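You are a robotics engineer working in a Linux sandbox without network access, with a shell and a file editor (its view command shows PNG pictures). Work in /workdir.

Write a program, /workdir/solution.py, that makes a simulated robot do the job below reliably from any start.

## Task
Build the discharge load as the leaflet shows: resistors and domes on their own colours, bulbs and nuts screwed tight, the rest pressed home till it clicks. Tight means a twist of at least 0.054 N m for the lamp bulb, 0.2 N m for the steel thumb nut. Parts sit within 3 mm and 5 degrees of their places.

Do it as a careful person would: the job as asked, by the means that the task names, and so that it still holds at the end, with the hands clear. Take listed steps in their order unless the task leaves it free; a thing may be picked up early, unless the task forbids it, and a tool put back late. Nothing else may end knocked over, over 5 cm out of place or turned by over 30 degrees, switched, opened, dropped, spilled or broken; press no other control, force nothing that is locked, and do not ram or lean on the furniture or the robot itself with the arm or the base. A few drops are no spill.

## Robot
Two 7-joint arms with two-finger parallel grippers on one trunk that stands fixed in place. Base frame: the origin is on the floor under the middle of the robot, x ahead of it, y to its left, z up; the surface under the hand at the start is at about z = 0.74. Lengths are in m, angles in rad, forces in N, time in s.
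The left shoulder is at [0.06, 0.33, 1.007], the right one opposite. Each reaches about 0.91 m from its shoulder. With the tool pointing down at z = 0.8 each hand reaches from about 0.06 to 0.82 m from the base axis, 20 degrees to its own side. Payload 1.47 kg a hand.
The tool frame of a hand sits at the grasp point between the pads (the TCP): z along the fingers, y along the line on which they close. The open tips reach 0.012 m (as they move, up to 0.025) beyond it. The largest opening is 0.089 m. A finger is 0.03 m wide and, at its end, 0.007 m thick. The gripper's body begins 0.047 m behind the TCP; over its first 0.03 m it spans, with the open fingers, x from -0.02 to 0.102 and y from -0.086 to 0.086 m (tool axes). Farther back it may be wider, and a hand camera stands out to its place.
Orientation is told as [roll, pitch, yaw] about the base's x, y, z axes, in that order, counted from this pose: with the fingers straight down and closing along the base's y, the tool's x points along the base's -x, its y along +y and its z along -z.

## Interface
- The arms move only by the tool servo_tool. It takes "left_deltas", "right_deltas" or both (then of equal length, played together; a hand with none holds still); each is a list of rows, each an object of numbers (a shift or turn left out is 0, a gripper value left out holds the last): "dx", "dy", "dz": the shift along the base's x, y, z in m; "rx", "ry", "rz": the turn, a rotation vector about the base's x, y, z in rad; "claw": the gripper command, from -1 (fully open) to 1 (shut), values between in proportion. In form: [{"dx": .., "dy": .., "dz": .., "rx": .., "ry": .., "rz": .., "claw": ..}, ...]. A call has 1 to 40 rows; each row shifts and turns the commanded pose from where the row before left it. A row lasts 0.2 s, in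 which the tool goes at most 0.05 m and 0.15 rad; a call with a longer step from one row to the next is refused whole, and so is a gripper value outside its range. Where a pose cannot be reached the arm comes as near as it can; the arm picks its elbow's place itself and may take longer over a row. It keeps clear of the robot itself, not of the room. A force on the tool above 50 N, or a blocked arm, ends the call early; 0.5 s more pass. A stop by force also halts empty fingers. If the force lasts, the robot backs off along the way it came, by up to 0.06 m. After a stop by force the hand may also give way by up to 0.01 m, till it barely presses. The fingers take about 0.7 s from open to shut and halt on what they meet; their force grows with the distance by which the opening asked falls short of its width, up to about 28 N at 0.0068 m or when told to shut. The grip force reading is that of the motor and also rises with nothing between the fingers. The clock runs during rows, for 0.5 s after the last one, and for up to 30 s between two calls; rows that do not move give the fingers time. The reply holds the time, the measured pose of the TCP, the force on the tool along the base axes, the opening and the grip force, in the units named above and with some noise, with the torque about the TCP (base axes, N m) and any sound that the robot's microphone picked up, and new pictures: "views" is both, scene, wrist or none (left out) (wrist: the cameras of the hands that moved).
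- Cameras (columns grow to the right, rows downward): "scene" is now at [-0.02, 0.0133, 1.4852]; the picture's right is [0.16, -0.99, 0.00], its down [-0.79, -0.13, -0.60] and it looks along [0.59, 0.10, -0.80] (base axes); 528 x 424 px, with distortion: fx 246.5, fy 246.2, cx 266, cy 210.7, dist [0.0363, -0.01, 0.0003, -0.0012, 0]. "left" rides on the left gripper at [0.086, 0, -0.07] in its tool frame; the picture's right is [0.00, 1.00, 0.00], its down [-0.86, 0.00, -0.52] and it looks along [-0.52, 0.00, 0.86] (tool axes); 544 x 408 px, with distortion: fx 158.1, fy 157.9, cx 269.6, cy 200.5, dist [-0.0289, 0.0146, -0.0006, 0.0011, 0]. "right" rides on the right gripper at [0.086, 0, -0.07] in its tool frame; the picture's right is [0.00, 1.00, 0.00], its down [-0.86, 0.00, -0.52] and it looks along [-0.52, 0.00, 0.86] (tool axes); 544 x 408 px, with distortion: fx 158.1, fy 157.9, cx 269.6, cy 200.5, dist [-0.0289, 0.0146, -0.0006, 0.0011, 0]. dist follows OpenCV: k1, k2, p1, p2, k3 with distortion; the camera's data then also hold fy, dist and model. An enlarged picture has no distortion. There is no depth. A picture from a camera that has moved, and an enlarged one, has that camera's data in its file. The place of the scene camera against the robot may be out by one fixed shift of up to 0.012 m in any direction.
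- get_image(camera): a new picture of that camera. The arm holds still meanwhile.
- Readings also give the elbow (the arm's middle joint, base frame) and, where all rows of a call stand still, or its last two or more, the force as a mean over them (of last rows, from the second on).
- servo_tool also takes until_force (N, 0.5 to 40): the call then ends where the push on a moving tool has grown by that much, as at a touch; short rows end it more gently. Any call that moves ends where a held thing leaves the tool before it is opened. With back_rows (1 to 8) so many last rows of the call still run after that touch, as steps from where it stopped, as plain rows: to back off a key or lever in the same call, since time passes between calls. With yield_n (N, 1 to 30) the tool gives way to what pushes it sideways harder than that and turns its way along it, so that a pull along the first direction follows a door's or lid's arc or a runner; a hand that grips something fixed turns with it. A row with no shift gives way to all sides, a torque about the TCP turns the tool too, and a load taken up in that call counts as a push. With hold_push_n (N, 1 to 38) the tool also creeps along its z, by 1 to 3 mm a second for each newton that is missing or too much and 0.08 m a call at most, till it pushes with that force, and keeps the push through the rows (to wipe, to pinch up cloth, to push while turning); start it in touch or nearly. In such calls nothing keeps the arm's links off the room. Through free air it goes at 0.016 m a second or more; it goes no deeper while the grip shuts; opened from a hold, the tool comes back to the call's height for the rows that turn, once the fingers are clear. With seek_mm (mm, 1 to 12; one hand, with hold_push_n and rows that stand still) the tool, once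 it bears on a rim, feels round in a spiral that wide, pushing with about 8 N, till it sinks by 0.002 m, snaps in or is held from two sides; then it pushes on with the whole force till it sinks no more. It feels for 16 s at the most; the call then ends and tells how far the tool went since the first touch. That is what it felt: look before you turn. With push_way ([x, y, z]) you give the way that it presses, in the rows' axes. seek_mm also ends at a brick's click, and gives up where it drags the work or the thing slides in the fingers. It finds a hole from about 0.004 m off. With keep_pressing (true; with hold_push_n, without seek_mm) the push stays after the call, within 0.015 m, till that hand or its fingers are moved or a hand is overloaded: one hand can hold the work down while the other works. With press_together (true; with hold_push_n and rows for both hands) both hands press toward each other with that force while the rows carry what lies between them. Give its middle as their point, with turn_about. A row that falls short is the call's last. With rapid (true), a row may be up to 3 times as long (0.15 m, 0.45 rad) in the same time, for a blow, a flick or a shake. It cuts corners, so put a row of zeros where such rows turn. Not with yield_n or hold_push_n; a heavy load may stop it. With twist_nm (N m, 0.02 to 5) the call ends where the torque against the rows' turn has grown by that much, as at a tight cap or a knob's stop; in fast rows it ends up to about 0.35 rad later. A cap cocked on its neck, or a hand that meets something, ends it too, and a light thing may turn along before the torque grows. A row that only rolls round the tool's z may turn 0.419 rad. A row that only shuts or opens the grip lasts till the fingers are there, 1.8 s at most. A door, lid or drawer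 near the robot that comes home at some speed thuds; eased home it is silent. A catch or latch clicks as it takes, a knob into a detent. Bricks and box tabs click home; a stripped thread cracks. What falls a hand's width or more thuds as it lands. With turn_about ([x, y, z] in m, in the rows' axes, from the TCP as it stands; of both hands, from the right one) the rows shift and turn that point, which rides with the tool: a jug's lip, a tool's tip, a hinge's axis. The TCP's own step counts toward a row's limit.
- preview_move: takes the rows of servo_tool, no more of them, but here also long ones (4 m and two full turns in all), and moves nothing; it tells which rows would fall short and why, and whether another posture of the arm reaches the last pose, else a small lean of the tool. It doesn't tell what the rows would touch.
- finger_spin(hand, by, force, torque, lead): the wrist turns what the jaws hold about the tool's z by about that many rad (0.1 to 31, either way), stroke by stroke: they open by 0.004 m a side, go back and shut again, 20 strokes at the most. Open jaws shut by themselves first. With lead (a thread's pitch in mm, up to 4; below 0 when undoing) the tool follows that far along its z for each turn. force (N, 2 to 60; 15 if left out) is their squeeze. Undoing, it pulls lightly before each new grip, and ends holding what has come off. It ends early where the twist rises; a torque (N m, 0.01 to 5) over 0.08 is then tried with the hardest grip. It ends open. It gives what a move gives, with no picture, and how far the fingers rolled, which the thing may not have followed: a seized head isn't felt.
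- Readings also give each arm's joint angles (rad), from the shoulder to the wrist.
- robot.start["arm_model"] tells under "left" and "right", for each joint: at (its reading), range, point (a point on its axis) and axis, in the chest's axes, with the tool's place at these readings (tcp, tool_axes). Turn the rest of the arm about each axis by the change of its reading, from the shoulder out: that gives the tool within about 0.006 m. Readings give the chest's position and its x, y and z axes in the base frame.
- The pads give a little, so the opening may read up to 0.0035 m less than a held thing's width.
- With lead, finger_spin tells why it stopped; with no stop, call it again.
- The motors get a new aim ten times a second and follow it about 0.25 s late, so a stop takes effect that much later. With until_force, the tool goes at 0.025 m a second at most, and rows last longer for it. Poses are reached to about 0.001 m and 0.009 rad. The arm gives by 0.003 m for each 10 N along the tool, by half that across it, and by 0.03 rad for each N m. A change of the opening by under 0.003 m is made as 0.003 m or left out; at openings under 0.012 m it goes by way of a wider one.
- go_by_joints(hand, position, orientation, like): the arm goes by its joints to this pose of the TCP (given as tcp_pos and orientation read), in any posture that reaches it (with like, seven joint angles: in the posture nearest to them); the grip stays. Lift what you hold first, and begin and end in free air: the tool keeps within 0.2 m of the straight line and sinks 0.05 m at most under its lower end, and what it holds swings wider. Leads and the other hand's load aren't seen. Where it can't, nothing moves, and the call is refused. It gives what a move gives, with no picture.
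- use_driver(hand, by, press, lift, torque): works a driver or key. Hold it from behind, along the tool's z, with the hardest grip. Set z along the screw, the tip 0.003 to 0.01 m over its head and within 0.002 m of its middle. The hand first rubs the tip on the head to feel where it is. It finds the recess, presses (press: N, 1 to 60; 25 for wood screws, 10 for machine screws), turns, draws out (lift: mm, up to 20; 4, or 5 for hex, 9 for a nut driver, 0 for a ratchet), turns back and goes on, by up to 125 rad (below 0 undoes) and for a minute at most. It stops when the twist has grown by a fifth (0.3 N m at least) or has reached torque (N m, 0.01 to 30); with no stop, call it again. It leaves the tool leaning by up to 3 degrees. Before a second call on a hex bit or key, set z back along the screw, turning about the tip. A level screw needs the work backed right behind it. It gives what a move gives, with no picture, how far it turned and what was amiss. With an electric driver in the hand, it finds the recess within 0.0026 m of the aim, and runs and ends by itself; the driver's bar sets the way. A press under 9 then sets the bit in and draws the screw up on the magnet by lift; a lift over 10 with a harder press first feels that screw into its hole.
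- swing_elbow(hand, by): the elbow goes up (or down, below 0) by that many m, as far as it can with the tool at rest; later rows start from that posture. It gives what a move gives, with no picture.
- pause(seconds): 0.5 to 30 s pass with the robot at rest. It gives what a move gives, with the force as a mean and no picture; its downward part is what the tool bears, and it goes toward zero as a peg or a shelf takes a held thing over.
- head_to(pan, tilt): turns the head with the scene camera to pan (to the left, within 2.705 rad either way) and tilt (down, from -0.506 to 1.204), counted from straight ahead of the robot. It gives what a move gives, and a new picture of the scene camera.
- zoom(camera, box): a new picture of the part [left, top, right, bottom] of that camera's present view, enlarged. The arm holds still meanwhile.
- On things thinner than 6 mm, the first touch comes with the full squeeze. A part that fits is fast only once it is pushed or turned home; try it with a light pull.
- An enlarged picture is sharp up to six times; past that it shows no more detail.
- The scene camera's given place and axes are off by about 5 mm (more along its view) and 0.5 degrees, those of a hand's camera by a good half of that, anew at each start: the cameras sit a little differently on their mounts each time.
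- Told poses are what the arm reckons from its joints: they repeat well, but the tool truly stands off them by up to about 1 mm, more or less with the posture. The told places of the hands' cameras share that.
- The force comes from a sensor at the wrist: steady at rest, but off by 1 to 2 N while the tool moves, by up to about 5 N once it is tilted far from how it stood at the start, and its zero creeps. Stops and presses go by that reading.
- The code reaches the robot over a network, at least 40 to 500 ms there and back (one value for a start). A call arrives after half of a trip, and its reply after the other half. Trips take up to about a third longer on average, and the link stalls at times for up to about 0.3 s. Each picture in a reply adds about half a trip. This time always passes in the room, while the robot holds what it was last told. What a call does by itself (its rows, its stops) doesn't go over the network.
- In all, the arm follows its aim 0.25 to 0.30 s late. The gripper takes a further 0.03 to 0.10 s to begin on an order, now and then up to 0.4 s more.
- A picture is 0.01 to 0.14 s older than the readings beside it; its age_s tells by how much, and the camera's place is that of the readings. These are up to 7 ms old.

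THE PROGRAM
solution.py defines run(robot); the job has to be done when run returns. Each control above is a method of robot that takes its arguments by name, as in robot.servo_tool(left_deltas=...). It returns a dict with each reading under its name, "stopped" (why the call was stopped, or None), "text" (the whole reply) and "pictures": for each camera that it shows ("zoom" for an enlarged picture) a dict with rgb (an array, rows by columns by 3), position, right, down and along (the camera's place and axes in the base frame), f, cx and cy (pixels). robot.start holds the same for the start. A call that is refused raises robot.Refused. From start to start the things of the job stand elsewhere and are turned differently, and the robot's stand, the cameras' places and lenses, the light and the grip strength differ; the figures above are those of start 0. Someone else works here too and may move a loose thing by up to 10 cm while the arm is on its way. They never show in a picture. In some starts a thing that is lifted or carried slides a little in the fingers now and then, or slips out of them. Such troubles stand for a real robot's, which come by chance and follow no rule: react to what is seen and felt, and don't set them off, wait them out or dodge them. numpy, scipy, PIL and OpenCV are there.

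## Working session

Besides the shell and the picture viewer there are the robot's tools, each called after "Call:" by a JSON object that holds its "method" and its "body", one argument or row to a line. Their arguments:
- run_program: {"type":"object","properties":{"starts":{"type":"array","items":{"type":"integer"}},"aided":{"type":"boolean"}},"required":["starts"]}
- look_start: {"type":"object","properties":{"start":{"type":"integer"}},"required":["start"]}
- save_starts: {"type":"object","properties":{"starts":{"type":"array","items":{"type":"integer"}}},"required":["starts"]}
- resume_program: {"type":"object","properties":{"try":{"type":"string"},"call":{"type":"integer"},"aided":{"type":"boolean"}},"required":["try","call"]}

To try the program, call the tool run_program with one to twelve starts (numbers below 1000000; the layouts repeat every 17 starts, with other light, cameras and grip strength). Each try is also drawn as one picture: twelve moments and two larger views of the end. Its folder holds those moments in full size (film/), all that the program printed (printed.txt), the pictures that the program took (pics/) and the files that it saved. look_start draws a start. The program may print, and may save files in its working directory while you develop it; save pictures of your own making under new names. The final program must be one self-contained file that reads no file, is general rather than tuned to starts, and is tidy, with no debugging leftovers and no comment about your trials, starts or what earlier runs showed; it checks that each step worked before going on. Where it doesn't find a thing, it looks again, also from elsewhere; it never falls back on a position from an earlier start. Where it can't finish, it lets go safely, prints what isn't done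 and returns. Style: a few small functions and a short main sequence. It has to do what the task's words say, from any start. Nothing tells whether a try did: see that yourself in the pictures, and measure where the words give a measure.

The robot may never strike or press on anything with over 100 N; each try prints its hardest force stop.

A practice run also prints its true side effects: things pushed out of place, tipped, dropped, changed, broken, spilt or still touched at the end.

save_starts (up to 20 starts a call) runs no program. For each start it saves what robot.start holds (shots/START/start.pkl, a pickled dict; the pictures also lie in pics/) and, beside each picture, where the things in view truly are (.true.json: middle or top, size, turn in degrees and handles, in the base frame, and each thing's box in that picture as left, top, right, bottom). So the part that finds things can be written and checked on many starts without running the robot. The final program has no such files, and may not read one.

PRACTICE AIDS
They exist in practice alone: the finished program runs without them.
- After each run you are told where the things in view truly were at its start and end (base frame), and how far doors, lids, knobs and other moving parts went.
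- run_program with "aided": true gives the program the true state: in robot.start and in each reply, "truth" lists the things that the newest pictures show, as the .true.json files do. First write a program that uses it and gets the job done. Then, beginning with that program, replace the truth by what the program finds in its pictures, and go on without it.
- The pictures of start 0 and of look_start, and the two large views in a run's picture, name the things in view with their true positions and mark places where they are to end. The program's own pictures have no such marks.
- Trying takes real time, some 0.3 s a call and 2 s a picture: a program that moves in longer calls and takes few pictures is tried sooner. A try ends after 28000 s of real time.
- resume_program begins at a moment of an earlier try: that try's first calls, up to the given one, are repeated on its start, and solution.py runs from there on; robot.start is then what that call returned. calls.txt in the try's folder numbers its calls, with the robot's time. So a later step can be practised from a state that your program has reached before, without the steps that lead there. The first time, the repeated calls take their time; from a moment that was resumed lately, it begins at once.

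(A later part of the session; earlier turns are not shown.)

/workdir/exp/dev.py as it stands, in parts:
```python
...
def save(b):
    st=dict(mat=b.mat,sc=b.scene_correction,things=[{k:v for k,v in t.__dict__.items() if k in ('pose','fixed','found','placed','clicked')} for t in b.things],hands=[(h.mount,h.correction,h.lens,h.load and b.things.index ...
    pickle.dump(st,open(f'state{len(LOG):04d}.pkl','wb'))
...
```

Call:
{"method": "run_program", "body": {
  "starts": [125,133,119,120,121,122]
}}

```text
start 125: the program ran to its end; ended at 1864 s after 831 calls; force stops 0; side effects: none; picture: runs/039_start125/film.png
truly, at the start (base frame, m): fan bridge middle [0.78, 0.227, 0.761], turned -79.0 degrees; green power resistor middle [0.468, 0.139, 0.749], turned 58.0 degrees; brown power resistor middle [0.426, 0.371, 0.749], turned 130.0 degrees; blue power resistor middle [0.446, 0.293, 0.749], turned 180.0 degrees; cooling fan middle [0.478, 0.508, 0.752], turned -56.0 degrees; fan guard middle [0.556, 0.388, 0.748], turned 7.0 degrees; cartridge fuse middle [0.488, -0.42, 0.747], turned 119.0 degrees; lamp bulb middle [0.518, -0.499, 0.751], turned -15.0 degrees; red lamp dome middle [0.771, -0.443, 0.758], turned 0.0 degrees; link plug middle [0.659, -0.54, 0.746], turned 80.0 degrees; steel thumb nut middle [0.708, -0.051, 0.746], turned 171.0 degrees; cartridge fuse middle [0.698, -0.307, 0.747], turned 107.0 degrees; lamp bulb middle [0.526, -0.336, 0.759], turned -4.0 degrees; green lamp dome middle [0.688, -0.444, 0.758], turned -90.0 degrees; link plug middle [0.881, -0.4, 0.746], turned -22.0 degrees; steel thumb nut middle [0.742, -0.375, 0.746], turned -9.0 degrees
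truly, at the end (base frame, m): fan bridge middle [0.602, 0.072, 0.812], turned -90.0 degrees; green power resistor middle [0.637, 0.071, 0.779], turned 90.0 degrees; brown power resistor middle [0.603, 0.071, 0.779], turned 90.0 degrees; blue power resistor middle [0.569, 0.071, 0.779], turned 90.0 degrees; cooling fan middle [0.602, 0.072, 0.825], turned -90.0 degrees; fan guard middle [0.602, 0.072, 0.839], turned -25.0 degrees; cartridge fuse middle [0.584, -0.075, 0.781], turned 90.0 degrees; lamp bulb middle [0.647, -0.055, 0.794], turned -86.0 degrees; red lamp dome middle [0.647, -0.055, 0.797], turned -153.0 degrees; link plug middle [0.553, -0.163, 0.783], turned 90.0 degrees; steel thumb nut middle [0.603, 0.0, 0.818], turned -160.0 degrees; cartridge fuse middle [0.554, -0.075, 0.78], turned 90.0 degrees; lamp bulb middle [0.647, -0.111, 0.794], turned -96.0 degrees; green lamp dome middle [0.647, -0.111, 0.797], turned -90.0 degrees; link plug middle [0.591, -0.163, 0.783], turned 90.0 degrees; steel thumb nut middle [0.603, 0.144, 0.818], turned 28.0 degrees

start 133: the program ran to its end; ended at 1983 s after 838 calls; force stops 1, the hardest at 50 N; side effects: none; picture: runs/039_start133/film.png
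truly, at the start (base frame, m): fan bridge middle [0.704, 0.304, 0.761], turned -99.0 degrees; green power resistor middle [0.439, 0.22, 0.749], turned -112.0 degrees; brown power resistor middle [0.582, 0.352, 0.749], turned -177.0 degrees; blue power resistor middle [0.471, 0.469, 0.749], turned 90.0 degrees; cooling fan middle [0.431, 0.367, 0.752], turned -2.0 degrees; fan guard middle [0.643, 0.479, 0.748], turned 72.0 degrees; cartridge fuse middle [0.445, 0.043, 0.747], turned 173.0 degrees; lamp bulb middle [0.596, -0.388, 0.759], turned -99.0 degrees; red lamp dome middle [0.677, -0.232, 0.758], turned 88.0 degrees; link plug middle [0.382, -0.191, 0.746], turned 133.0 degrees; steel thumb nut middle [0.744, -0.273, 0.746], turned -149.0 degrees; cartridge fuse middle [0.894, -0.231, 0.747], turned -32.0 degrees; lamp bulb middle [0.897, -0.276, 0.751], turned -120.0 degrees; green lamp dome middle [0.67, -0.562, 0.758], turned 169.0 degrees; link plug middle [0.745, -0.432, 0.746], turned 109.0 degrees; steel thumb nut middle [0.713, -0.361, 0.746], turned -154.0 degrees
truly, at the end (base frame, m): fan bridge middle [0.603, 0.072, 0.812], turned 90.0 degrees; green power resistor middle [0.637, 0.072, 0.779], turned 90.0 degrees; brown power resistor middle [0.603, 0.073, 0.779], turned 90.0 degrees; blue power resistor middle [0.569, 0.071, 0.779], turned 90.0 degrees; cooling fan middle [0.603, 0.072, 0.825], turned 0.0 degrees; fan guard middle [0.603, 0.072, 0.839], turned 97.0 degrees; cartridge fuse middle [0.584, -0.074, 0.781], turned 90.0 degrees; lamp bulb middle [0.647, -0.111, 0.794], turned -142.0 degrees; red lamp dome middle [0.647, -0.055, 0.797], turned -165.0 degrees; link plug middle [0.591, -0.163, 0.783], turned 90.0 degrees; steel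 thumb nut middle [0.603, 0.144, 0.818], turned -122.0 degrees; green lamp dome middle [0.647, -0.111, 0.797], turned -90.0 degrees; link plug middle [0.553, -0.163, 0.783], turned 90.0 degrees; steel thumb nut middle [0.603, 0.0, 0.818], turned -129.0 degrees; plug-in relay middle [0.647, -0.168, 0.784], turned -90.0 degrees; fuse cover middle [0.569, -0.075, 0.778], turned 90.0 degrees

start 119: the program ran to its end; ended at 2050 s after 795 calls; force stops 0; side effects: none; picture: runs/039_start119/film.png
truly, at the start (base frame, m): fan bridge middle [0.705, 0.384, 0.761], turned -73.0 degrees; green power resistor middle [0.469, 0.224, 0.749], turned 99.0 degrees; brown power resistor middle [0.422, 0.37, 0.749], turned 23.0 degrees; blue power resistor middle [0.431, 0.445, 0.749], turned 170.0 degrees; cooling fan middle [0.539, 0.605, 0.752], turned -41.0 degrees; fan guard middle [0.678, 0.549, 0.748], turned 71.0 degrees; cartridge fuse middle [0.46, 0.029, 0.747], turned -170.0 degrees; lamp bulb middle [0.406, -0.041, 0.751], turned -87.0 degrees; red lamp dome middle [0.709, -0.192, 0.758], turned -90.0 degrees; link plug middle [0.329, -0.008, 0.746], turned -34.0 degrees; steel thumb nut middle [0.746, -0.063, 0.746], turned -144.0 degrees; cartridge fuse middle [0.488, -0.06, 0.747], turned 38.0 degrees; lamp bulb middle [0.891, -0.185, 0.751], turned -157.0 degrees; green lamp dome middle [0.452, -0.313, 0.758], turned -88.0 degrees; link plug middle [0.424, -0.138, 0.746], turned 75.0 degrees; steel thumb nut middle [0.623, -0.36, 0.746], turned -1.0 degrees
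truly, at the end (base frame, m): fan bridge middle [0.603, 0.222, 0.812], turned -90.0 degrees; green power resistor middle [0.637, 0.222, 0.779], turned 90.0 degrees; brown power resistor middle [0.603, 0.221, 0.779], turned -90.0 degrees; blue power resistor middle [0.569, 0.222, 0.779], turned 90.0 degrees; cooling fan middle [0.603, 0.222, 0.825], turned 0.0 degrees; fan guard middle [0.603, 0.222, 0.839], turned 36.0 degrees; cartridge fuse middle [0.584, 0.074, 0.78], turned -90.0 degrees; lamp bulb middle [0.647, 0.095, 0.794], turned 95.0 degrees; red lamp dome middle [0.647, 0.095, 0.797], turned -164.0 degrees; link plug middle [0.553, -0.013, 0.783], turned 90.0 degrees; steel thumb nut middle [0.603, 0.294, 0.818], turned -129.0 degrees; cartridge fuse middle [0.554, 0.074, 0.78], turned 90.0 degrees; lamp bulb middle [0.647, 0.039, 0.794], turned -132.0 degrees; green lamp dome middle [0.647, 0.039, 0.797], turned -90.0 degrees; link plug middle [0.591, -0.013, 0.783], turned 90.0 degrees; steel thumb nut middle [0.603, 0.15, 0.818], turned 41.0 degrees

start 120: the program ran to its end; ended at 2282 s after 935 calls; force stops 1, the hardest at 50 N; side effects: none; picture: runs/039_start120/film.png
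truly, at the start (base frame, m): fan bridge middle [0.696, 0.304, 0.761], turned -90.0 degrees; green power resistor middle [0.505, 0.074, 0.749], turned -98.0 degrees; brown power resistor middle [0.506, 0.374, 0.749], turned 171.0 degrees; blue power resistor middle [0.43, 0.219, 0.749], turned -26.0 degrees; cooling fan middle [0.423, 0.472, 0.752], turned 80.0 degrees; fan guard middle [0.608, 0.421, 0.748], turned -179.0 degrees; cartridge fuse middle [0.755, -0.343, 0.747], turned -171.0 degrees; lamp bulb middle [0.78, -0.229, 0.751], turned -143.0 degrees; red lamp dome middle [0.782, -0.422, 0.758], turned -63.0 degrees; link plug middle [0.486, -0.073, 0.746], turned 83.0 degrees; steel thumb nut middle [0.696, -0.058, 0.746], turned -140.0 degrees; cartridge fuse middle [0.501, -0.199, 0.747], turned 38.0 degrees; lamp bulb middle [0.521, -0.364, 0.759], turned 149.0 degrees; green lamp dome middle [0.851, -0.246, 0.758], turned -51.0 degrees; link plug middle [0.628, -0.296, 0.754], turned -70.0 degrees; steel thumb nut middle [0.68, -0.376, 0.746], turned 130.0 degrees
truly, at the end (base frame, m): fan bridge middle [0.603, 0.072, 0.812], turned -90.0 degrees; green power resistor middle [0.637, 0.072, 0.779], turned -90.0 degrees; brown power resistor middle [0.603, 0.072, 0.779], turned 90.0 degrees; blue power resistor middle [0.569, 0.071, 0.779], turned -90.0 degrees; cooling fan middle [0.603, 0.072, 0.825], turned 90.0 degrees; fan guard middle [0.603, 0.072, 0.839], turned 120.0 degrees; cartridge fuse middle [0.584, -0.075, 0.781], turned -90.0 degrees; lamp bulb middle [0.647, -0.055, 0.794], turned -99.0 degrees; red lamp dome middle [0.647, -0.055, 0.797], turned -152.0 degrees; link plug middle [0.591, -0.163, 0.783], turned 90.0 degrees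; steel thumb nut middle [0.603, 0.144, 0.818], turned -116.0 degrees; cartridge fuse middle [0.554, -0.075, 0.781], turned -90.0 degrees; lamp bulb middle [0.647, -0.111, 0.794], turned -75.0 degrees; green lamp dome middle [0.647, -0.111, 0.797], turned -102.0 degrees; link plug middle [0.553, -0.163, 0.783], turned 90.0 degrees; steel thumb nut middle [0.603, 0.0, 0.818], turned 112.0 degrees

start 121: the program ran to its end; ended at 1998 s after 807 calls; force stops 0; side effects: none; picture: runs/039_start121/film.png
truly, at the start (base frame, m): fan bridge middle [0.687, 0.252, 0.761], turned -87.0 degrees; green power resistor middle [0.396, 0.148, 0.753], turned -168.0 degrees; brown power resistor middle [0.421, 0.065, 0.749], turned -156.0 degrees; blue power resistor middle [0.465, 0.419, 0.749], turned -6.0 degrees; cooling fan middle [0.477, 0.339, 0.752], turned 1.0 degrees; fan guard middle [0.614, 0.406, 0.748], turned 46.0 degrees; cartridge fuse middle [0.436, -0.216, 0.747], turned 148.0 degrees; lamp bulb middle [0.373, -0.349, 0.751], turned -156.0 degrees; red lamp dome middle [0.719, -0.466, 0.758], turned -96.0 degrees; link plug middle [0.628, -0.405, 0.754], turned 119.0 degrees; steel thumb nut middle [0.726, -0.328, 0.746], turned 105.0 degrees; cartridge fuse middle [0.662, -0.352, 0.747], turned -53.0 degrees; lamp bulb middle [0.9, -0.31, 0.751], turned -98.0 degrees; green lamp dome middle [0.808, -0.444, 0.758], turned -58.0 degrees; link plug middle [0.623, -0.266, 0.75], turned -77.0 degrees; steel thumb nut middle [0.737, -0.375, 0.746], turned -169.0 degrees
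truly, at the end (base frame, m): fan bridge middle [0.603, 0.022, 0.812], turned -90.0 degrees; green power resistor middle [0.637, 0.021, 0.779], turned 90.0 degrees; brown power resistor middle [0.603, 0.022, 0.779], turned 90.0 degrees; blue power resistor middle [0.569, 0.022, 0.779], turned -90.0 degrees; cooling fan middle [0.603, 0.022, 0.825], turned -90.0 degrees; fan guard middle [0.603, 0.022, 0.839], turned 68.0 degrees; cartridge fuse middle [0.584, -0.125, 0.781], turned 90.0 degrees; lamp bulb middle [0.647, -0.161, 0.794], turned -147.0 degrees; red lamp dome middle [0.647, -0.105, 0.797], turned -166.0 degrees; link plug middle [0.553, -0.213, 0.783], turned 90.0 degrees; steel thumb nut middle [0.603, -0.05, 0.818], turned 133.0 degrees; cartridge fuse middle [0.554, -0.125, 0.781], turned 90.0 degrees; green lamp dome middle [0.647, -0.161, 0.797], turned -177.0 degrees; link plug middle [0.591, -0.213, 0.783], turned 90.0 degrees; steel thumb nut middle [0.603, 0.094, 0.818], turned -140.0 degrees; plug-in relay middle [0.647, -0.219, 0.784], turned -90.0 degrees

start 122: the program ran to its end; ended at 2181 s after 896 calls; force stops 0; side effects: none; picture: runs/039_start122/film.png
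truly, at the start (base frame, m): fan bridge middle [0.68, 0.262, 0.761], turned -85.0 degrees; green power resistor middle [0.548, 0.212, 0.749], turned 178.0 degrees; brown power resistor middle [0.445, 0.425, 0.749], turned 110.0 degrees; blue power resistor middle [0.434, 0.173, 0.749], turned 61.0 degrees; cooling fan middle [0.543, 0.406, 0.752], turned 169.0 degrees; fan guard middle [0.76, 0.435, 0.748], turned -56.0 degrees; cartridge fuse middle [0.504, -0.185, 0.749], turned -140.0 degrees; lamp bulb middle [0.705, -0.067, 0.751], turned 0.0 degrees; red lamp dome middle [0.73, -0.473, 0.758], turned 67.0 degrees; link plug middle [0.452, -0.468, 0.746], turned -107.0 degrees; steel thumb nut middle [0.706, -0.258, 0.746], turned 95.0 degrees; cartridge fuse middle [0.838, -0.33, 0.747], turned -105.0 degrees; lamp bulb middle [0.727, -0.123, 0.751], turned 171.0 degrees; green lamp dome middle [0.766, -0.333, 0.758], turned 3.0 degrees; link plug middle [0.51, -0.315, 0.754], turned -122.0 degrees; steel thumb nut middle [0.451, -0.071, 0.746], turned 121.0 degrees
truly, at the end (base frame, m): fan bridge middle [0.604, 0.072, 0.812], turned -90.0 degrees; green power resistor middle [0.637, 0.072, 0.779], turned 90.0 degrees; brown power resistor middle [0.603, 0.071, 0.779], turned -90.0 degrees; blue power resistor middle [0.569, 0.071, 0.779], turned -90.0 degrees; cooling fan middle [0.604, 0.072, 0.825], turned -180.0 degrees; fan guard middle [0.604, 0.072, 0.839], turned -41.0 degrees; cartridge fuse middle [0.584, -0.075, 0.78], turned -90.0 degrees; lamp bulb middle [0.647, -0.055, 0.794], turned -177.0 degrees; red lamp dome middle [0.647, -0.055, 0.797], turned -164.0 degrees; link plug middle [0.591, -0.163, 0.783], turned 90.0 degrees; steel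 thumb nut middle [0.603, 0.144, 0.818], turned 136.0 degrees; cartridge fuse middle [0.554, -0.075, 0.781], turned 90.0 degrees; lamp bulb middle [0.647, -0.111, 0.794], turned -76.0 degrees; green lamp dome middle [0.647, -0.111, 0.797], turned -75.0 degrees; link plug middle [0.553, -0.164, 0.783], turned 90.0 degrees; steel thumb nut middle [0.603, 0.0, 0.818], turned 116.0 degrees
```

```bash
cd /workdir && cp solution.py final_v2.py && for d in runs/039_*; do echo $d; ls $d; cat $d/printed.txt; done; head -5 runs/039_start125/calls.txt | cut -c1-300; ls runs/039_start125/film
```

```text
runs/039_start119
calls.txt
film
film.png
pics
printed.txt
solution.py
runs/039_start120
calls.txt
film
film.png
pics
printed.txt
solution.py
runs/039_start121
calls.txt
film
film.png
pics
printed.txt
solution.py
runs/039_start122
calls.txt
film
film.png
pics
printed.txt
solution.py
runs/039_start125
calls.txt
film
film.png
pics
printed.txt
solution.py
runs/039_start133
calls.txt
film
film.png
pics
printed.txt
solution.py
1 0.2 s get_image
2 0.3 s get_image
3 4.0 s go_by_joints
4 7.7 s go_by_joints
5 8.8 s head_to
00_0s.png
01_35s.png
02_95s.png
03_140s.png
04_217s.png
05_309s.png
06_627s.png
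07_860s.png
08_1063s.png
09_1243s.png
10_1556s.png
11_1864s.png
```

View /workdir/runs/039_start125/film.png

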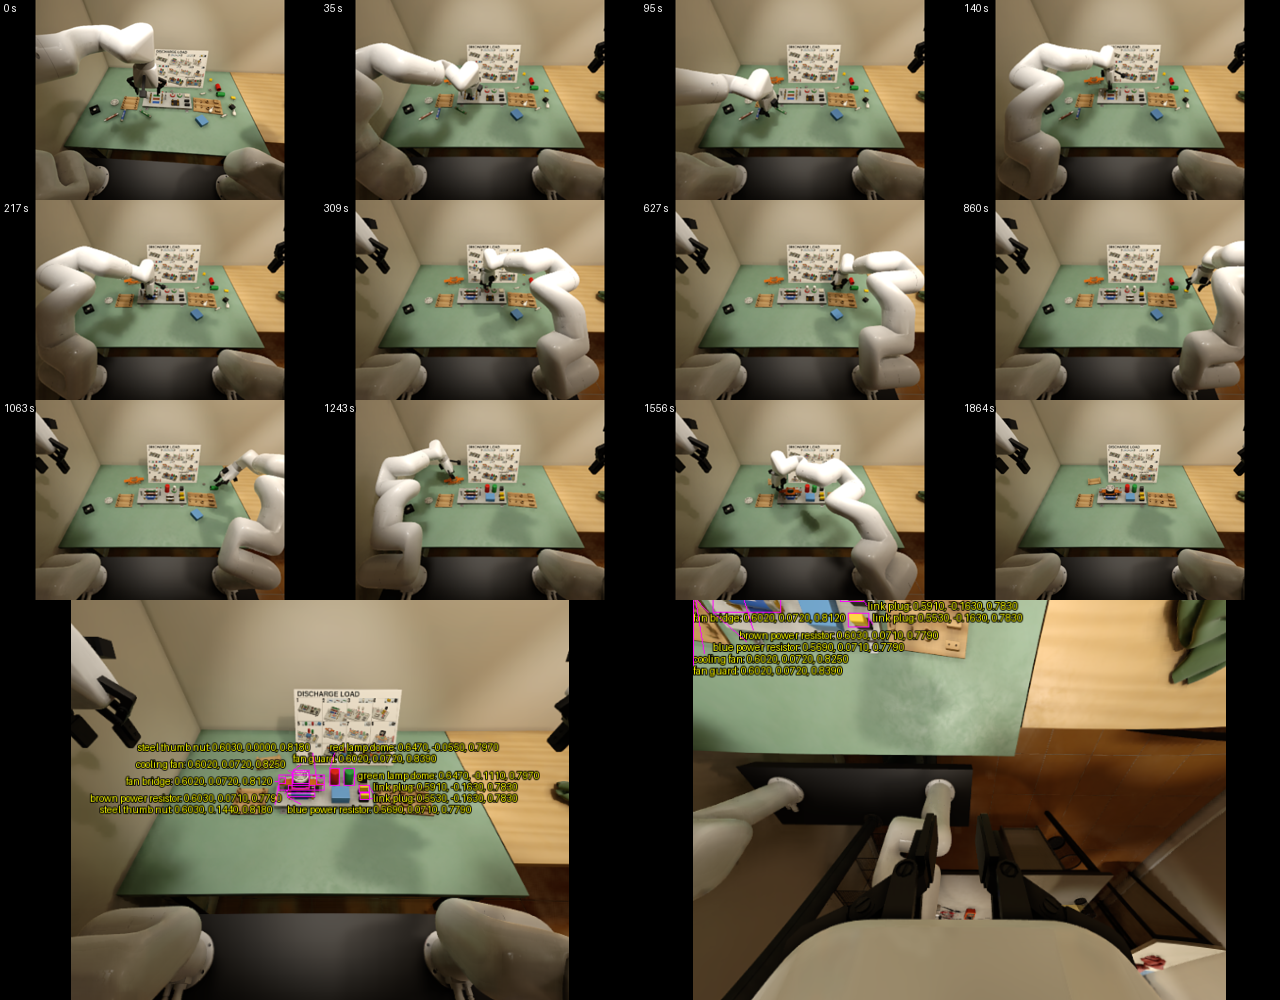

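```bash
cd /workdir && cat > tools/ends.py <<'E'
import sys,glob
from PIL import Image,ImageDraw
ds=sorted(glob.glob(f'/workdir/runs/{sys.argv[1]}_*'))
ims=[]
for d in ds:
    f=sorted(glob.glob(d+'/film/*.png'))[-1]
    im=Image.open(f).convert('RGB');w,h=im.size
    im=im.crop((int(w*.12),int(h*.2),int(w*.92),int(h*.75))).resize((760,420),Image.LANCZOS)
    ImageDraw.Draw(im).text((4,4),d[-12:],fill='yellow');ims.append(im)
o=Image.new('RGB',(1520,420*((len(ims)+1)//2)))
for k,im in enumerate(ims):o.paste(im,(k%2*760,k//2*420))
o.save('/workdir/ends.png')
E
python tools/ends.py 039; for d in runs/039_*; do echo $d; awk '{ $1="";$2="";$3=""; print}' $d/calls.txt | cut -c1-90 | sed 's/[0-9.]\+/N/g' | sort | uniq -c | sort -rn | tail -n +5 | head -12; done
```

```text
runs/039_start119
     17    finger_spin
      2    head_to
      2    get_image
runs/039_start120
     16    finger_spin
      2    head_to
      2    get_image
runs/039_start121
     17    finger_spin
      2    head_to
      2    get_image
runs/039_start122
     16    finger_spin
      4    head_to
      2    get_image
runs/039_start125
     16    finger_spin
      2    head_to
      2    get_image
runs/039_start133
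     16    finger_spin
      2    head_to
      2    get_image
```

View /workdir/ends.png

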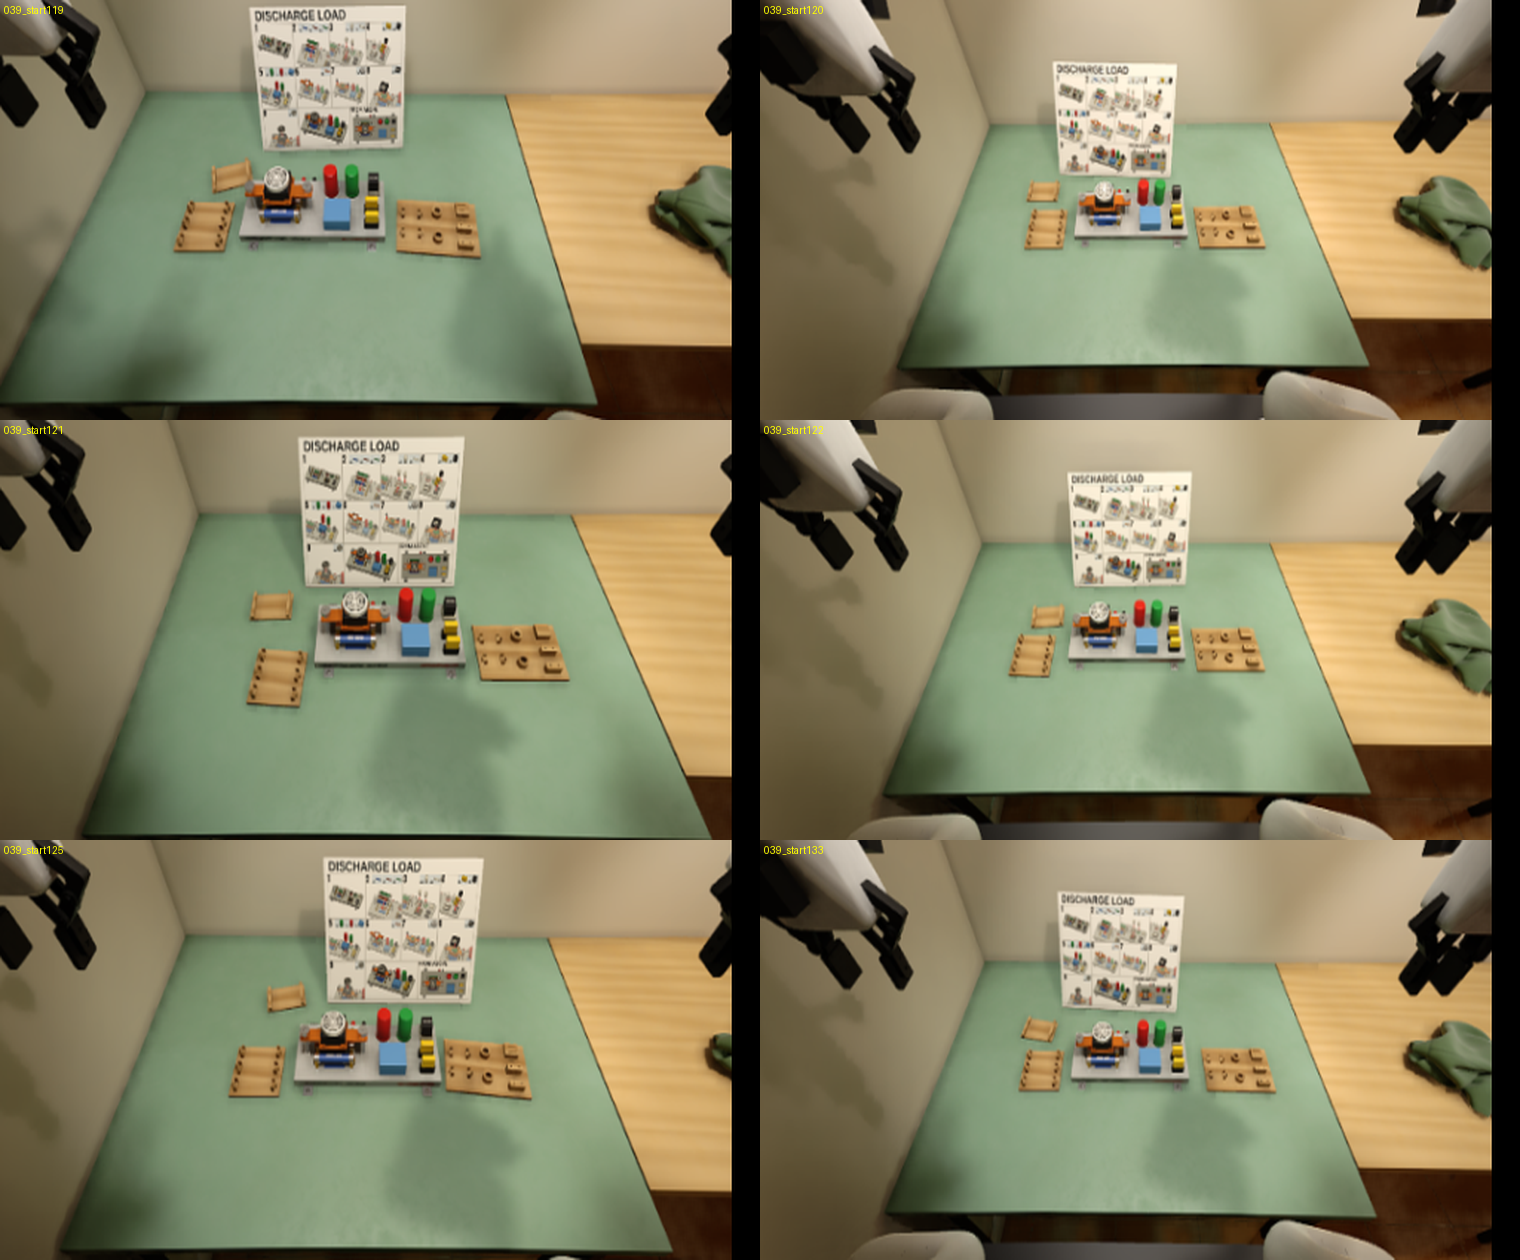

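Call:
{"method": "run_program", "body": {
  "starts": [123,124,126,127,128,129]
}}

```text
start 123: the program ran to its end; ended at 1943 s after 827 calls; force stops 0; side effects: none; picture: runs/040_start123/film.png
truly, at the start (base frame, m): fan bridge middle [0.706, 0.301, 0.761], turned -89.0 degrees; green power resistor middle [0.478, 0.109, 0.749], turned 53.0 degrees; brown power resistor middle [0.425, 0.238, 0.749], turned 81.0 degrees; blue power resistor middle [0.52, 0.274, 0.757], turned 34.0 degrees; cooling fan middle [0.487, 0.424, 0.752], turned -101.0 degrees; fan guard middle [0.597, 0.474, 0.748], turned 70.0 degrees; cartridge fuse middle [0.437, -0.081, 0.747], turned -14.0 degrees; lamp bulb middle [0.763, -0.402, 0.751], turned -101.0 degrees; red lamp dome middle [0.757, -0.288, 0.758], turned -118.0 degrees; link plug middle [0.365, -0.317, 0.746], turned -100.0 degrees; steel thumb nut middle [0.792, -0.2, 0.746], turned 150.0 degrees; cartridge fuse middle [0.485, -0.383, 0.747], turned 83.0 degrees; lamp bulb middle [0.66, -0.165, 0.751], turned 171.0 degrees; green lamp dome middle [0.701, -0.382, 0.758], turned -172.0 degrees; link plug middle [0.729, -0.001, 0.746], turned 145.0 degrees; steel thumb nut middle [0.663, -0.447, 0.746], turned 154.0 degrees
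truly, at the end (base frame, m): fan bridge middle [0.603, 0.122, 0.812], turned -90.0 degrees; green power resistor middle [0.637, 0.121, 0.779], turned -90.0 degrees; brown power resistor middle [0.603, 0.122, 0.779], turned 90.0 degrees; blue power resistor middle [0.569, 0.121, 0.779], turned -90.0 degrees; cooling fan middle [0.603, 0.122, 0.825], turned -90.0 degrees; fan guard middle [0.603, 0.122, 0.839], turned 24.0 degrees; cartridge fuse middle [0.584, -0.025, 0.781], turned -90.0 degrees; lamp bulb middle [0.647, -0.061, 0.794], turned -138.0 degrees; red lamp dome middle [0.647, -0.005, 0.797], turned -165.0 degrees; link plug middle [0.591, -0.113, 0.783], turned 90.0 degrees; steel thumb nut middle [0.603, 0.194, 0.818], turned 171.0 degrees; cartridge fuse middle [0.554, -0.025, 0.78], turned 90.0 degrees; lamp bulb middle [0.647, -0.005, 0.794], turned -120.0 degrees; green lamp dome middle [0.647, -0.061, 0.797], turned -100.0 degrees; link plug middle [0.553, -0.113, 0.784], turned 90.0 degrees; steel thumb nut middle [0.603, 0.05, 0.818], turned -166.0 degrees

start 124: the program ran to its end; ended at 1975 s after 805 calls; force stops 0; side effects: none; picture: runs/040_start124/film.png
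truly, at the start (base frame, m): fan bridge middle [0.691, 0.414, 0.761], turned -88.0 degrees; green power resistor middle [0.471, 0.103, 0.749], turned 177.0 degrees; brown power resistor middle [0.421, 0.322, 0.749], turned -43.0 degrees; blue power resistor middle [0.435, 0.507, 0.749], turned -179.0 degrees; cooling fan middle [0.557, 0.61, 0.752], turned 106.0 degrees; fan guard middle [0.781, 0.47, 0.748], turned 79.0 degrees; cartridge fuse middle [0.709, -0.093, 0.749], turned 126.0 degrees; lamp bulb middle [0.698, -0.297, 0.751], turned -91.0 degrees; red lamp dome middle [0.845, -0.187, 0.758], turned -144.0 degrees; link plug middle [0.502, -0.391, 0.746], turned 87.0 degrees; steel thumb nut middle [0.769, -0.349, 0.746], turned -50.0 degrees; cartridge fuse middle [0.473, -0.281, 0.747], turned 121.0 degrees; lamp bulb middle [0.785, -0.278, 0.751], turned -131.0 degrees; green lamp dome middle [0.609, -0.396, 0.758], turned -95.0 degrees; link plug middle [0.605, -0.12, 0.75], turned -40.0 degrees; steel thumb nut middle [0.695, 0.01, 0.746], turned -156.0 degrees
truly, at the end (base frame, m): fan bridge middle [0.604, 0.172, 0.812], turned 90.0 degrees; green power resistor middle [0.637, 0.172, 0.779], turned 90.0 degrees; brown power resistor middle [0.603, 0.172, 0.779], turned -90.0 degrees; blue power resistor middle [0.569, 0.171, 0.779], turned 90.0 degrees; cooling fan middle [0.604, 0.172, 0.825], turned -179.0 degrees; fan guard middle [0.604, 0.172, 0.839], turned 71.0 degrees; lamp bulb middle [0.647, 0.045, 0.794], turned -149.0 degrees; red lamp dome middle [0.647, 0.045, 0.797], turned -165.0 degrees; link plug middle [0.591, -0.063, 0.783], turned 90.0 degrees; steel thumb nut middle [0.603, 0.1, 0.818], turned 8.0 degrees; cartridge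 fuse middle [0.584, 0.025, 0.78], turned 90.0 degrees; lamp bulb middle [0.647, -0.011, 0.794], turned -74.0 degrees; green lamp dome middle [0.647, -0.011, 0.797], turned -90.0 degrees; link plug middle [0.553, -0.063, 0.783], turned 90.0 degrees; steel thumb nut middle [0.603, 0.244, 0.818], turned -179.0 degrees; plug-in relay middle [0.647, -0.069, 0.785], turned -90.0 degrees

start 126: the program ran to its end; ended at 2045 s after 786 calls; force stops 2, the hardest at 50 N; side effects: none; picture: runs/040_start126/film.png
truly, at the start (base frame, m): fan bridge middle [0.811, 0.34, 0.761], turned -58.0 degrees; green power resistor middle [0.464, 0.031, 0.749], turned -100.0 degrees; brown power resistor middle [0.435, 0.198, 0.749], turned 57.0 degrees; blue power resistor middle [0.454, 0.487, 0.749], turned -74.0 degrees; cooling fan middle [0.679, 0.561, 0.752], turned 41.0 degrees; fan guard middle [0.551, 0.439, 0.748], turned 145.0 degrees; cartridge fuse middle [0.56, -0.433, 0.747], turned 121.0 degrees; lamp bulb middle [0.658, -0.317, 0.751], turned 11.0 degrees; red lamp dome middle [0.421, -0.324, 0.758], turned 123.0 degrees; link plug middle [0.69, -0.359, 0.746], turned 75.0 degrees; steel thumb nut middle [0.725, 0.054, 0.746], turned 153.0 degrees; cartridge fuse middle [0.68, -0.301, 0.747], turned 85.0 degrees; lamp bulb middle [0.425, -0.124, 0.751], turned -106.0 degrees; green lamp dome middle [0.351, -0.11, 0.758], turned 143.0 degrees; link plug middle [0.399, -0.247, 0.746], turned 167.0 degrees; steel thumb nut middle [0.679, -0.414, 0.746], turned 79.0 degrees
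truly, at the end (base frame, m): fan bridge middle [0.603, 0.122, 0.812], turned -90.0 degrees; green power resistor middle [0.637, 0.122, 0.779], turned -90.0 degrees; brown power resistor middle [0.603, 0.122, 0.779], turned -90.0 degrees; blue power resistor middle [0.569, 0.122, 0.779], turned -90.0 degrees; cooling fan middle [0.603, 0.122, 0.825], turned 0.0 degrees; fan guard middle [0.603, 0.122, 0.839], turned 96.0 degrees; cartridge fuse middle [0.584, -0.025, 0.781], turned 90.0 degrees; lamp bulb middle [0.647, -0.061, 0.794], turned -96.0 degrees; red lamp dome middle [0.647, -0.005, 0.797], turned 105.0 degrees; link plug middle [0.553, -0.113, 0.783], turned 90.0 degrees; steel thumb nut middle [0.603, 0.05, 0.818], turned 134.0 degrees; cartridge fuse middle [0.554, -0.025, 0.781], turned 90.0 degrees; lamp bulb middle [0.647, -0.005, 0.794], turned -147.0 degrees; green lamp dome middle [0.647, -0.061, 0.797], turned -165.0 degrees; link plug middle [0.591, -0.113, 0.783], turned 90.0 degrees; steel thumb nut middle [0.603, 0.194, 0.818], turned 130.0 degrees

start 127: the program ran to its end; ended at 2117 s after 860 calls; force stops 1, the hardest at 50 N; side effects: none; picture: runs/040_start127/film.png
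truly, at the start (base frame, m): fan bridge middle [0.713, 0.275, 0.761], turned -97.0 degrees; green power resistor middle [0.453, 0.006, 0.749], turned -140.0 degrees; brown power resistor middle [0.487, 0.147, 0.749], turned 92.0 degrees; blue power resistor middle [0.558, 0.301, 0.761], turned -80.0 degrees; cooling fan middle [0.555, 0.48, 0.752], turned -56.0 degrees; fan guard middle [0.656, 0.459, 0.748], turned -60.0 degrees; cartridge fuse middle [0.426, -0.11, 0.747], turned -7.0 degrees; lamp bulb middle [0.764, -0.211, 0.751], turned 93.0 degrees; red lamp dome middle [0.447, -0.291, 0.758], turned -85.0 degrees; link plug middle [0.838, -0.425, 0.746], turned -89.0 degrees; steel thumb nut middle [0.493, -0.089, 0.746], turned -98.0 degrees; cartridge fuse middle [0.682, -0.271, 0.747], turned 132.0 degrees; lamp bulb middle [0.576, -0.474, 0.751], turned -121.0 degrees; green lamp dome middle [0.913, -0.224, 0.758], turned 14.0 degrees; link plug middle [0.695, -0.177, 0.746], turned 35.0 degrees; steel thumb nut middle [0.731, -0.336, 0.746], turned -118.0 degrees
truly, at the end (base frame, m): fan bridge middle [0.603, 0.121, 0.812], turned 90.0 degrees; green power resistor middle [0.637, 0.121, 0.779], turned 90.0 degrees; brown power resistor middle [0.603, 0.121, 0.779], turned 90.0 degrees; blue power resistor middle [0.569, 0.121, 0.779], turned -90.0 degrees; cooling fan middle [0.603, 0.121, 0.825], turned -90.0 degrees; fan guard middle [0.603, 0.121, 0.839], turned -80.0 degrees; cartridge fuse middle [0.584, -0.025, 0.78], turned -90.0 degrees; lamp bulb middle [0.647, -0.061, 0.794], turned -101.0 degrees; red lamp dome middle [0.647, -0.005, 0.797], turned -122.0 degrees; link plug middle [0.553, -0.113, 0.783], turned 90.0 degrees;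 steel thumb nut middle [0.603, 0.05, 0.818], turned -92.0 degrees; cartridge fuse middle [0.554, -0.025, 0.78], turned 90.0 degrees; lamp bulb middle [0.647, -0.005, 0.794], turned -131.0 degrees; green lamp dome middle [0.647, -0.061, 0.797], turned -78.0 degrees; link plug middle [0.591, -0.113, 0.783], turned 90.0 degrees; steel thumb nut middle [0.603, 0.194, 0.818], turned 19.0 degrees

start 128: the program ran to its end; ended at 2004 s after 839 calls; force stops 0; side effects: none; picture: runs/040_start128/film.png
truly, at the start (base frame, m): fan bridge middle [0.708, 0.345, 0.761], turned -98.0 degrees; green power resistor middle [0.432, 0.266, 0.749], turned -45.0 degrees; brown power resistor middle [0.453, 0.138, 0.749], turned -39.0 degrees; blue power resistor middle [0.451, 0.415, 0.749], turned -116.0 degrees; cooling fan middle [0.565, 0.447, 0.752], turned -81.0 degrees; fan guard middle [0.661, 0.529, 0.748], turned -145.0 degrees; cartridge fuse middle [0.813, -0.254, 0.747], turned 89.0 degrees; lamp bulb middle [0.523, -0.175, 0.754], turned 141.0 degrees; red lamp dome middle [0.539, -0.451, 0.758], turned 147.0 degrees; link plug middle [0.803, -0.155, 0.746], turned 165.0 degrees; steel thumb nut middle [0.69, -0.351, 0.746], turned -37.0 degrees; cartridge fuse middle [0.423, -0.281, 0.747], turned 14.0 degrees; lamp bulb middle [0.8, -0.412, 0.751], turned -134.0 degrees; green lamp dome middle [0.422, -0.077, 0.758], turned 50.0 degrees; link plug middle [0.408, -0.208, 0.746], turned 16.0 degrees; steel thumb nut middle [0.856, -0.376, 0.746], turned -175.0 degrees
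truly, at the end (base frame, m): fan bridge middle [0.604, 0.122, 0.812], turned 90.0 degrees; green power resistor middle [0.637, 0.121, 0.779], turned -90.0 degrees; brown power resistor middle [0.603, 0.121, 0.779], turned -90.0 degrees; blue power resistor middle [0.569, 0.121, 0.779], turned 90.0 degrees; cooling fan middle [0.604, 0.122, 0.825], turned -90.0 degrees; fan guard middle [0.604, 0.122, 0.839], turned -109.0 degrees; cartridge fuse middle [0.554, -0.025, 0.78], turned 90.0 degrees; lamp bulb middle [0.647, -0.005, 0.794], turned -143.0 degrees; red lamp dome middle [0.647, -0.005, 0.797], turned -165.0 degrees; link plug middle [0.553, -0.113, 0.783], turned 90.0 degrees; steel thumb nut middle [0.603, 0.05, 0.818], turned -3.0 degrees; cartridge fuse middle [0.584, -0.025, 0.781], turned 90.0 degrees; lamp bulb middle [0.647, -0.061, 0.794], turned -120.0 degrees; green lamp dome middle [0.647, -0.061, 0.797], turned 90.0 degrees; link plug middle [0.591, -0.113, 0.783], turned 90.0 degrees; steel thumb nut middle [0.603, 0.194, 0.818], turned -134.0 degrees

start 129: the program ran to its end; ended at 1773 s after 828 calls; force stops 0; side effects: none; picture: runs/040_start129/film.png
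truly, at the start (base frame, m): fan bridge middle [0.694, 0.22, 0.761], turned -89.0 degrees; green power resistor middle [0.703, -0.045, 0.749], turned -78.0 degrees; brown power resistor middle [0.76, 0.242, 0.749], turned -90.0 degrees; blue power resistor middle [0.477, 0.125, 0.749], turned -71.0 degrees; cooling fan middle [0.548, 0.289, 0.752], turned -103.0 degrees; fan guard middle [0.432, -0.12, 0.748], turned 38.0 degrees; cartridge fuse middle [0.634, -0.606, 0.747], turned -164.0 degrees; lamp bulb middle [0.739, -0.143, 0.751], turned 74.0 degrees; red lamp dome middle [0.352, -0.32, 0.758], turned -109.0 degrees; link plug middle [0.564, -0.587, 0.746], turned 88.0 degrees; steel thumb nut middle [0.765, -0.419, 0.746], turned -1.0 degrees; cartridge fuse middle [0.766, -0.227, 0.747], turned -77.0 degrees; lamp bulb middle [0.451, -0.264, 0.751], turned 74.0 degrees; green lamp dome middle [0.843, -0.522, 0.758], turned -96.0 degrees; link plug middle [0.694, -0.408, 0.746], turned -9.0 degrees; steel thumb nut middle [0.668, -0.501, 0.746], turned -6.0 degrees
truly, at the end (base frame, m): fan bridge middle [0.603, -0.028, 0.812], turned -90.0 degrees; green power resistor middle [0.637, -0.028, 0.779], turned -90.0 degrees; brown power resistor middle [0.603, -0.028, 0.779], turned -90.0 degrees; blue power resistor middle [0.569, -0.029, 0.779], turned -90.0 degrees; cooling fan middle [0.603, -0.028, 0.825], turned -90.0 degrees; fan guard middle [0.603, -0.028, 0.839], turned 57.0 degrees; cartridge fuse middle [0.584, -0.175, 0.78], turned -90.0 degrees; red lamp dome middle [0.647, -0.155, 0.797], turned 120.0 degrees; link plug middle [0.591, -0.263, 0.783], turned 90.0 degrees; steel thumb nut middle [0.603, 0.044, 0.818], turned 46.0 degrees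; cartridge fuse middle [0.554, -0.175, 0.78], turned -90.0 degrees; lamp bulb middle [0.647, -0.211, 0.794], turned -161.0 degrees; green lamp dome middle [0.647, -0.211, 0.797], turned -111.0 degrees; link plug middle [0.553, -0.263, 0.783], turned 90.0 degrees; steel thumb nut middle [0.603, -0.1, 0.818], turned 45.0 degrees; plug-in relay middle [0.647, -0.269, 0.785], turned -90.0 degrees
```

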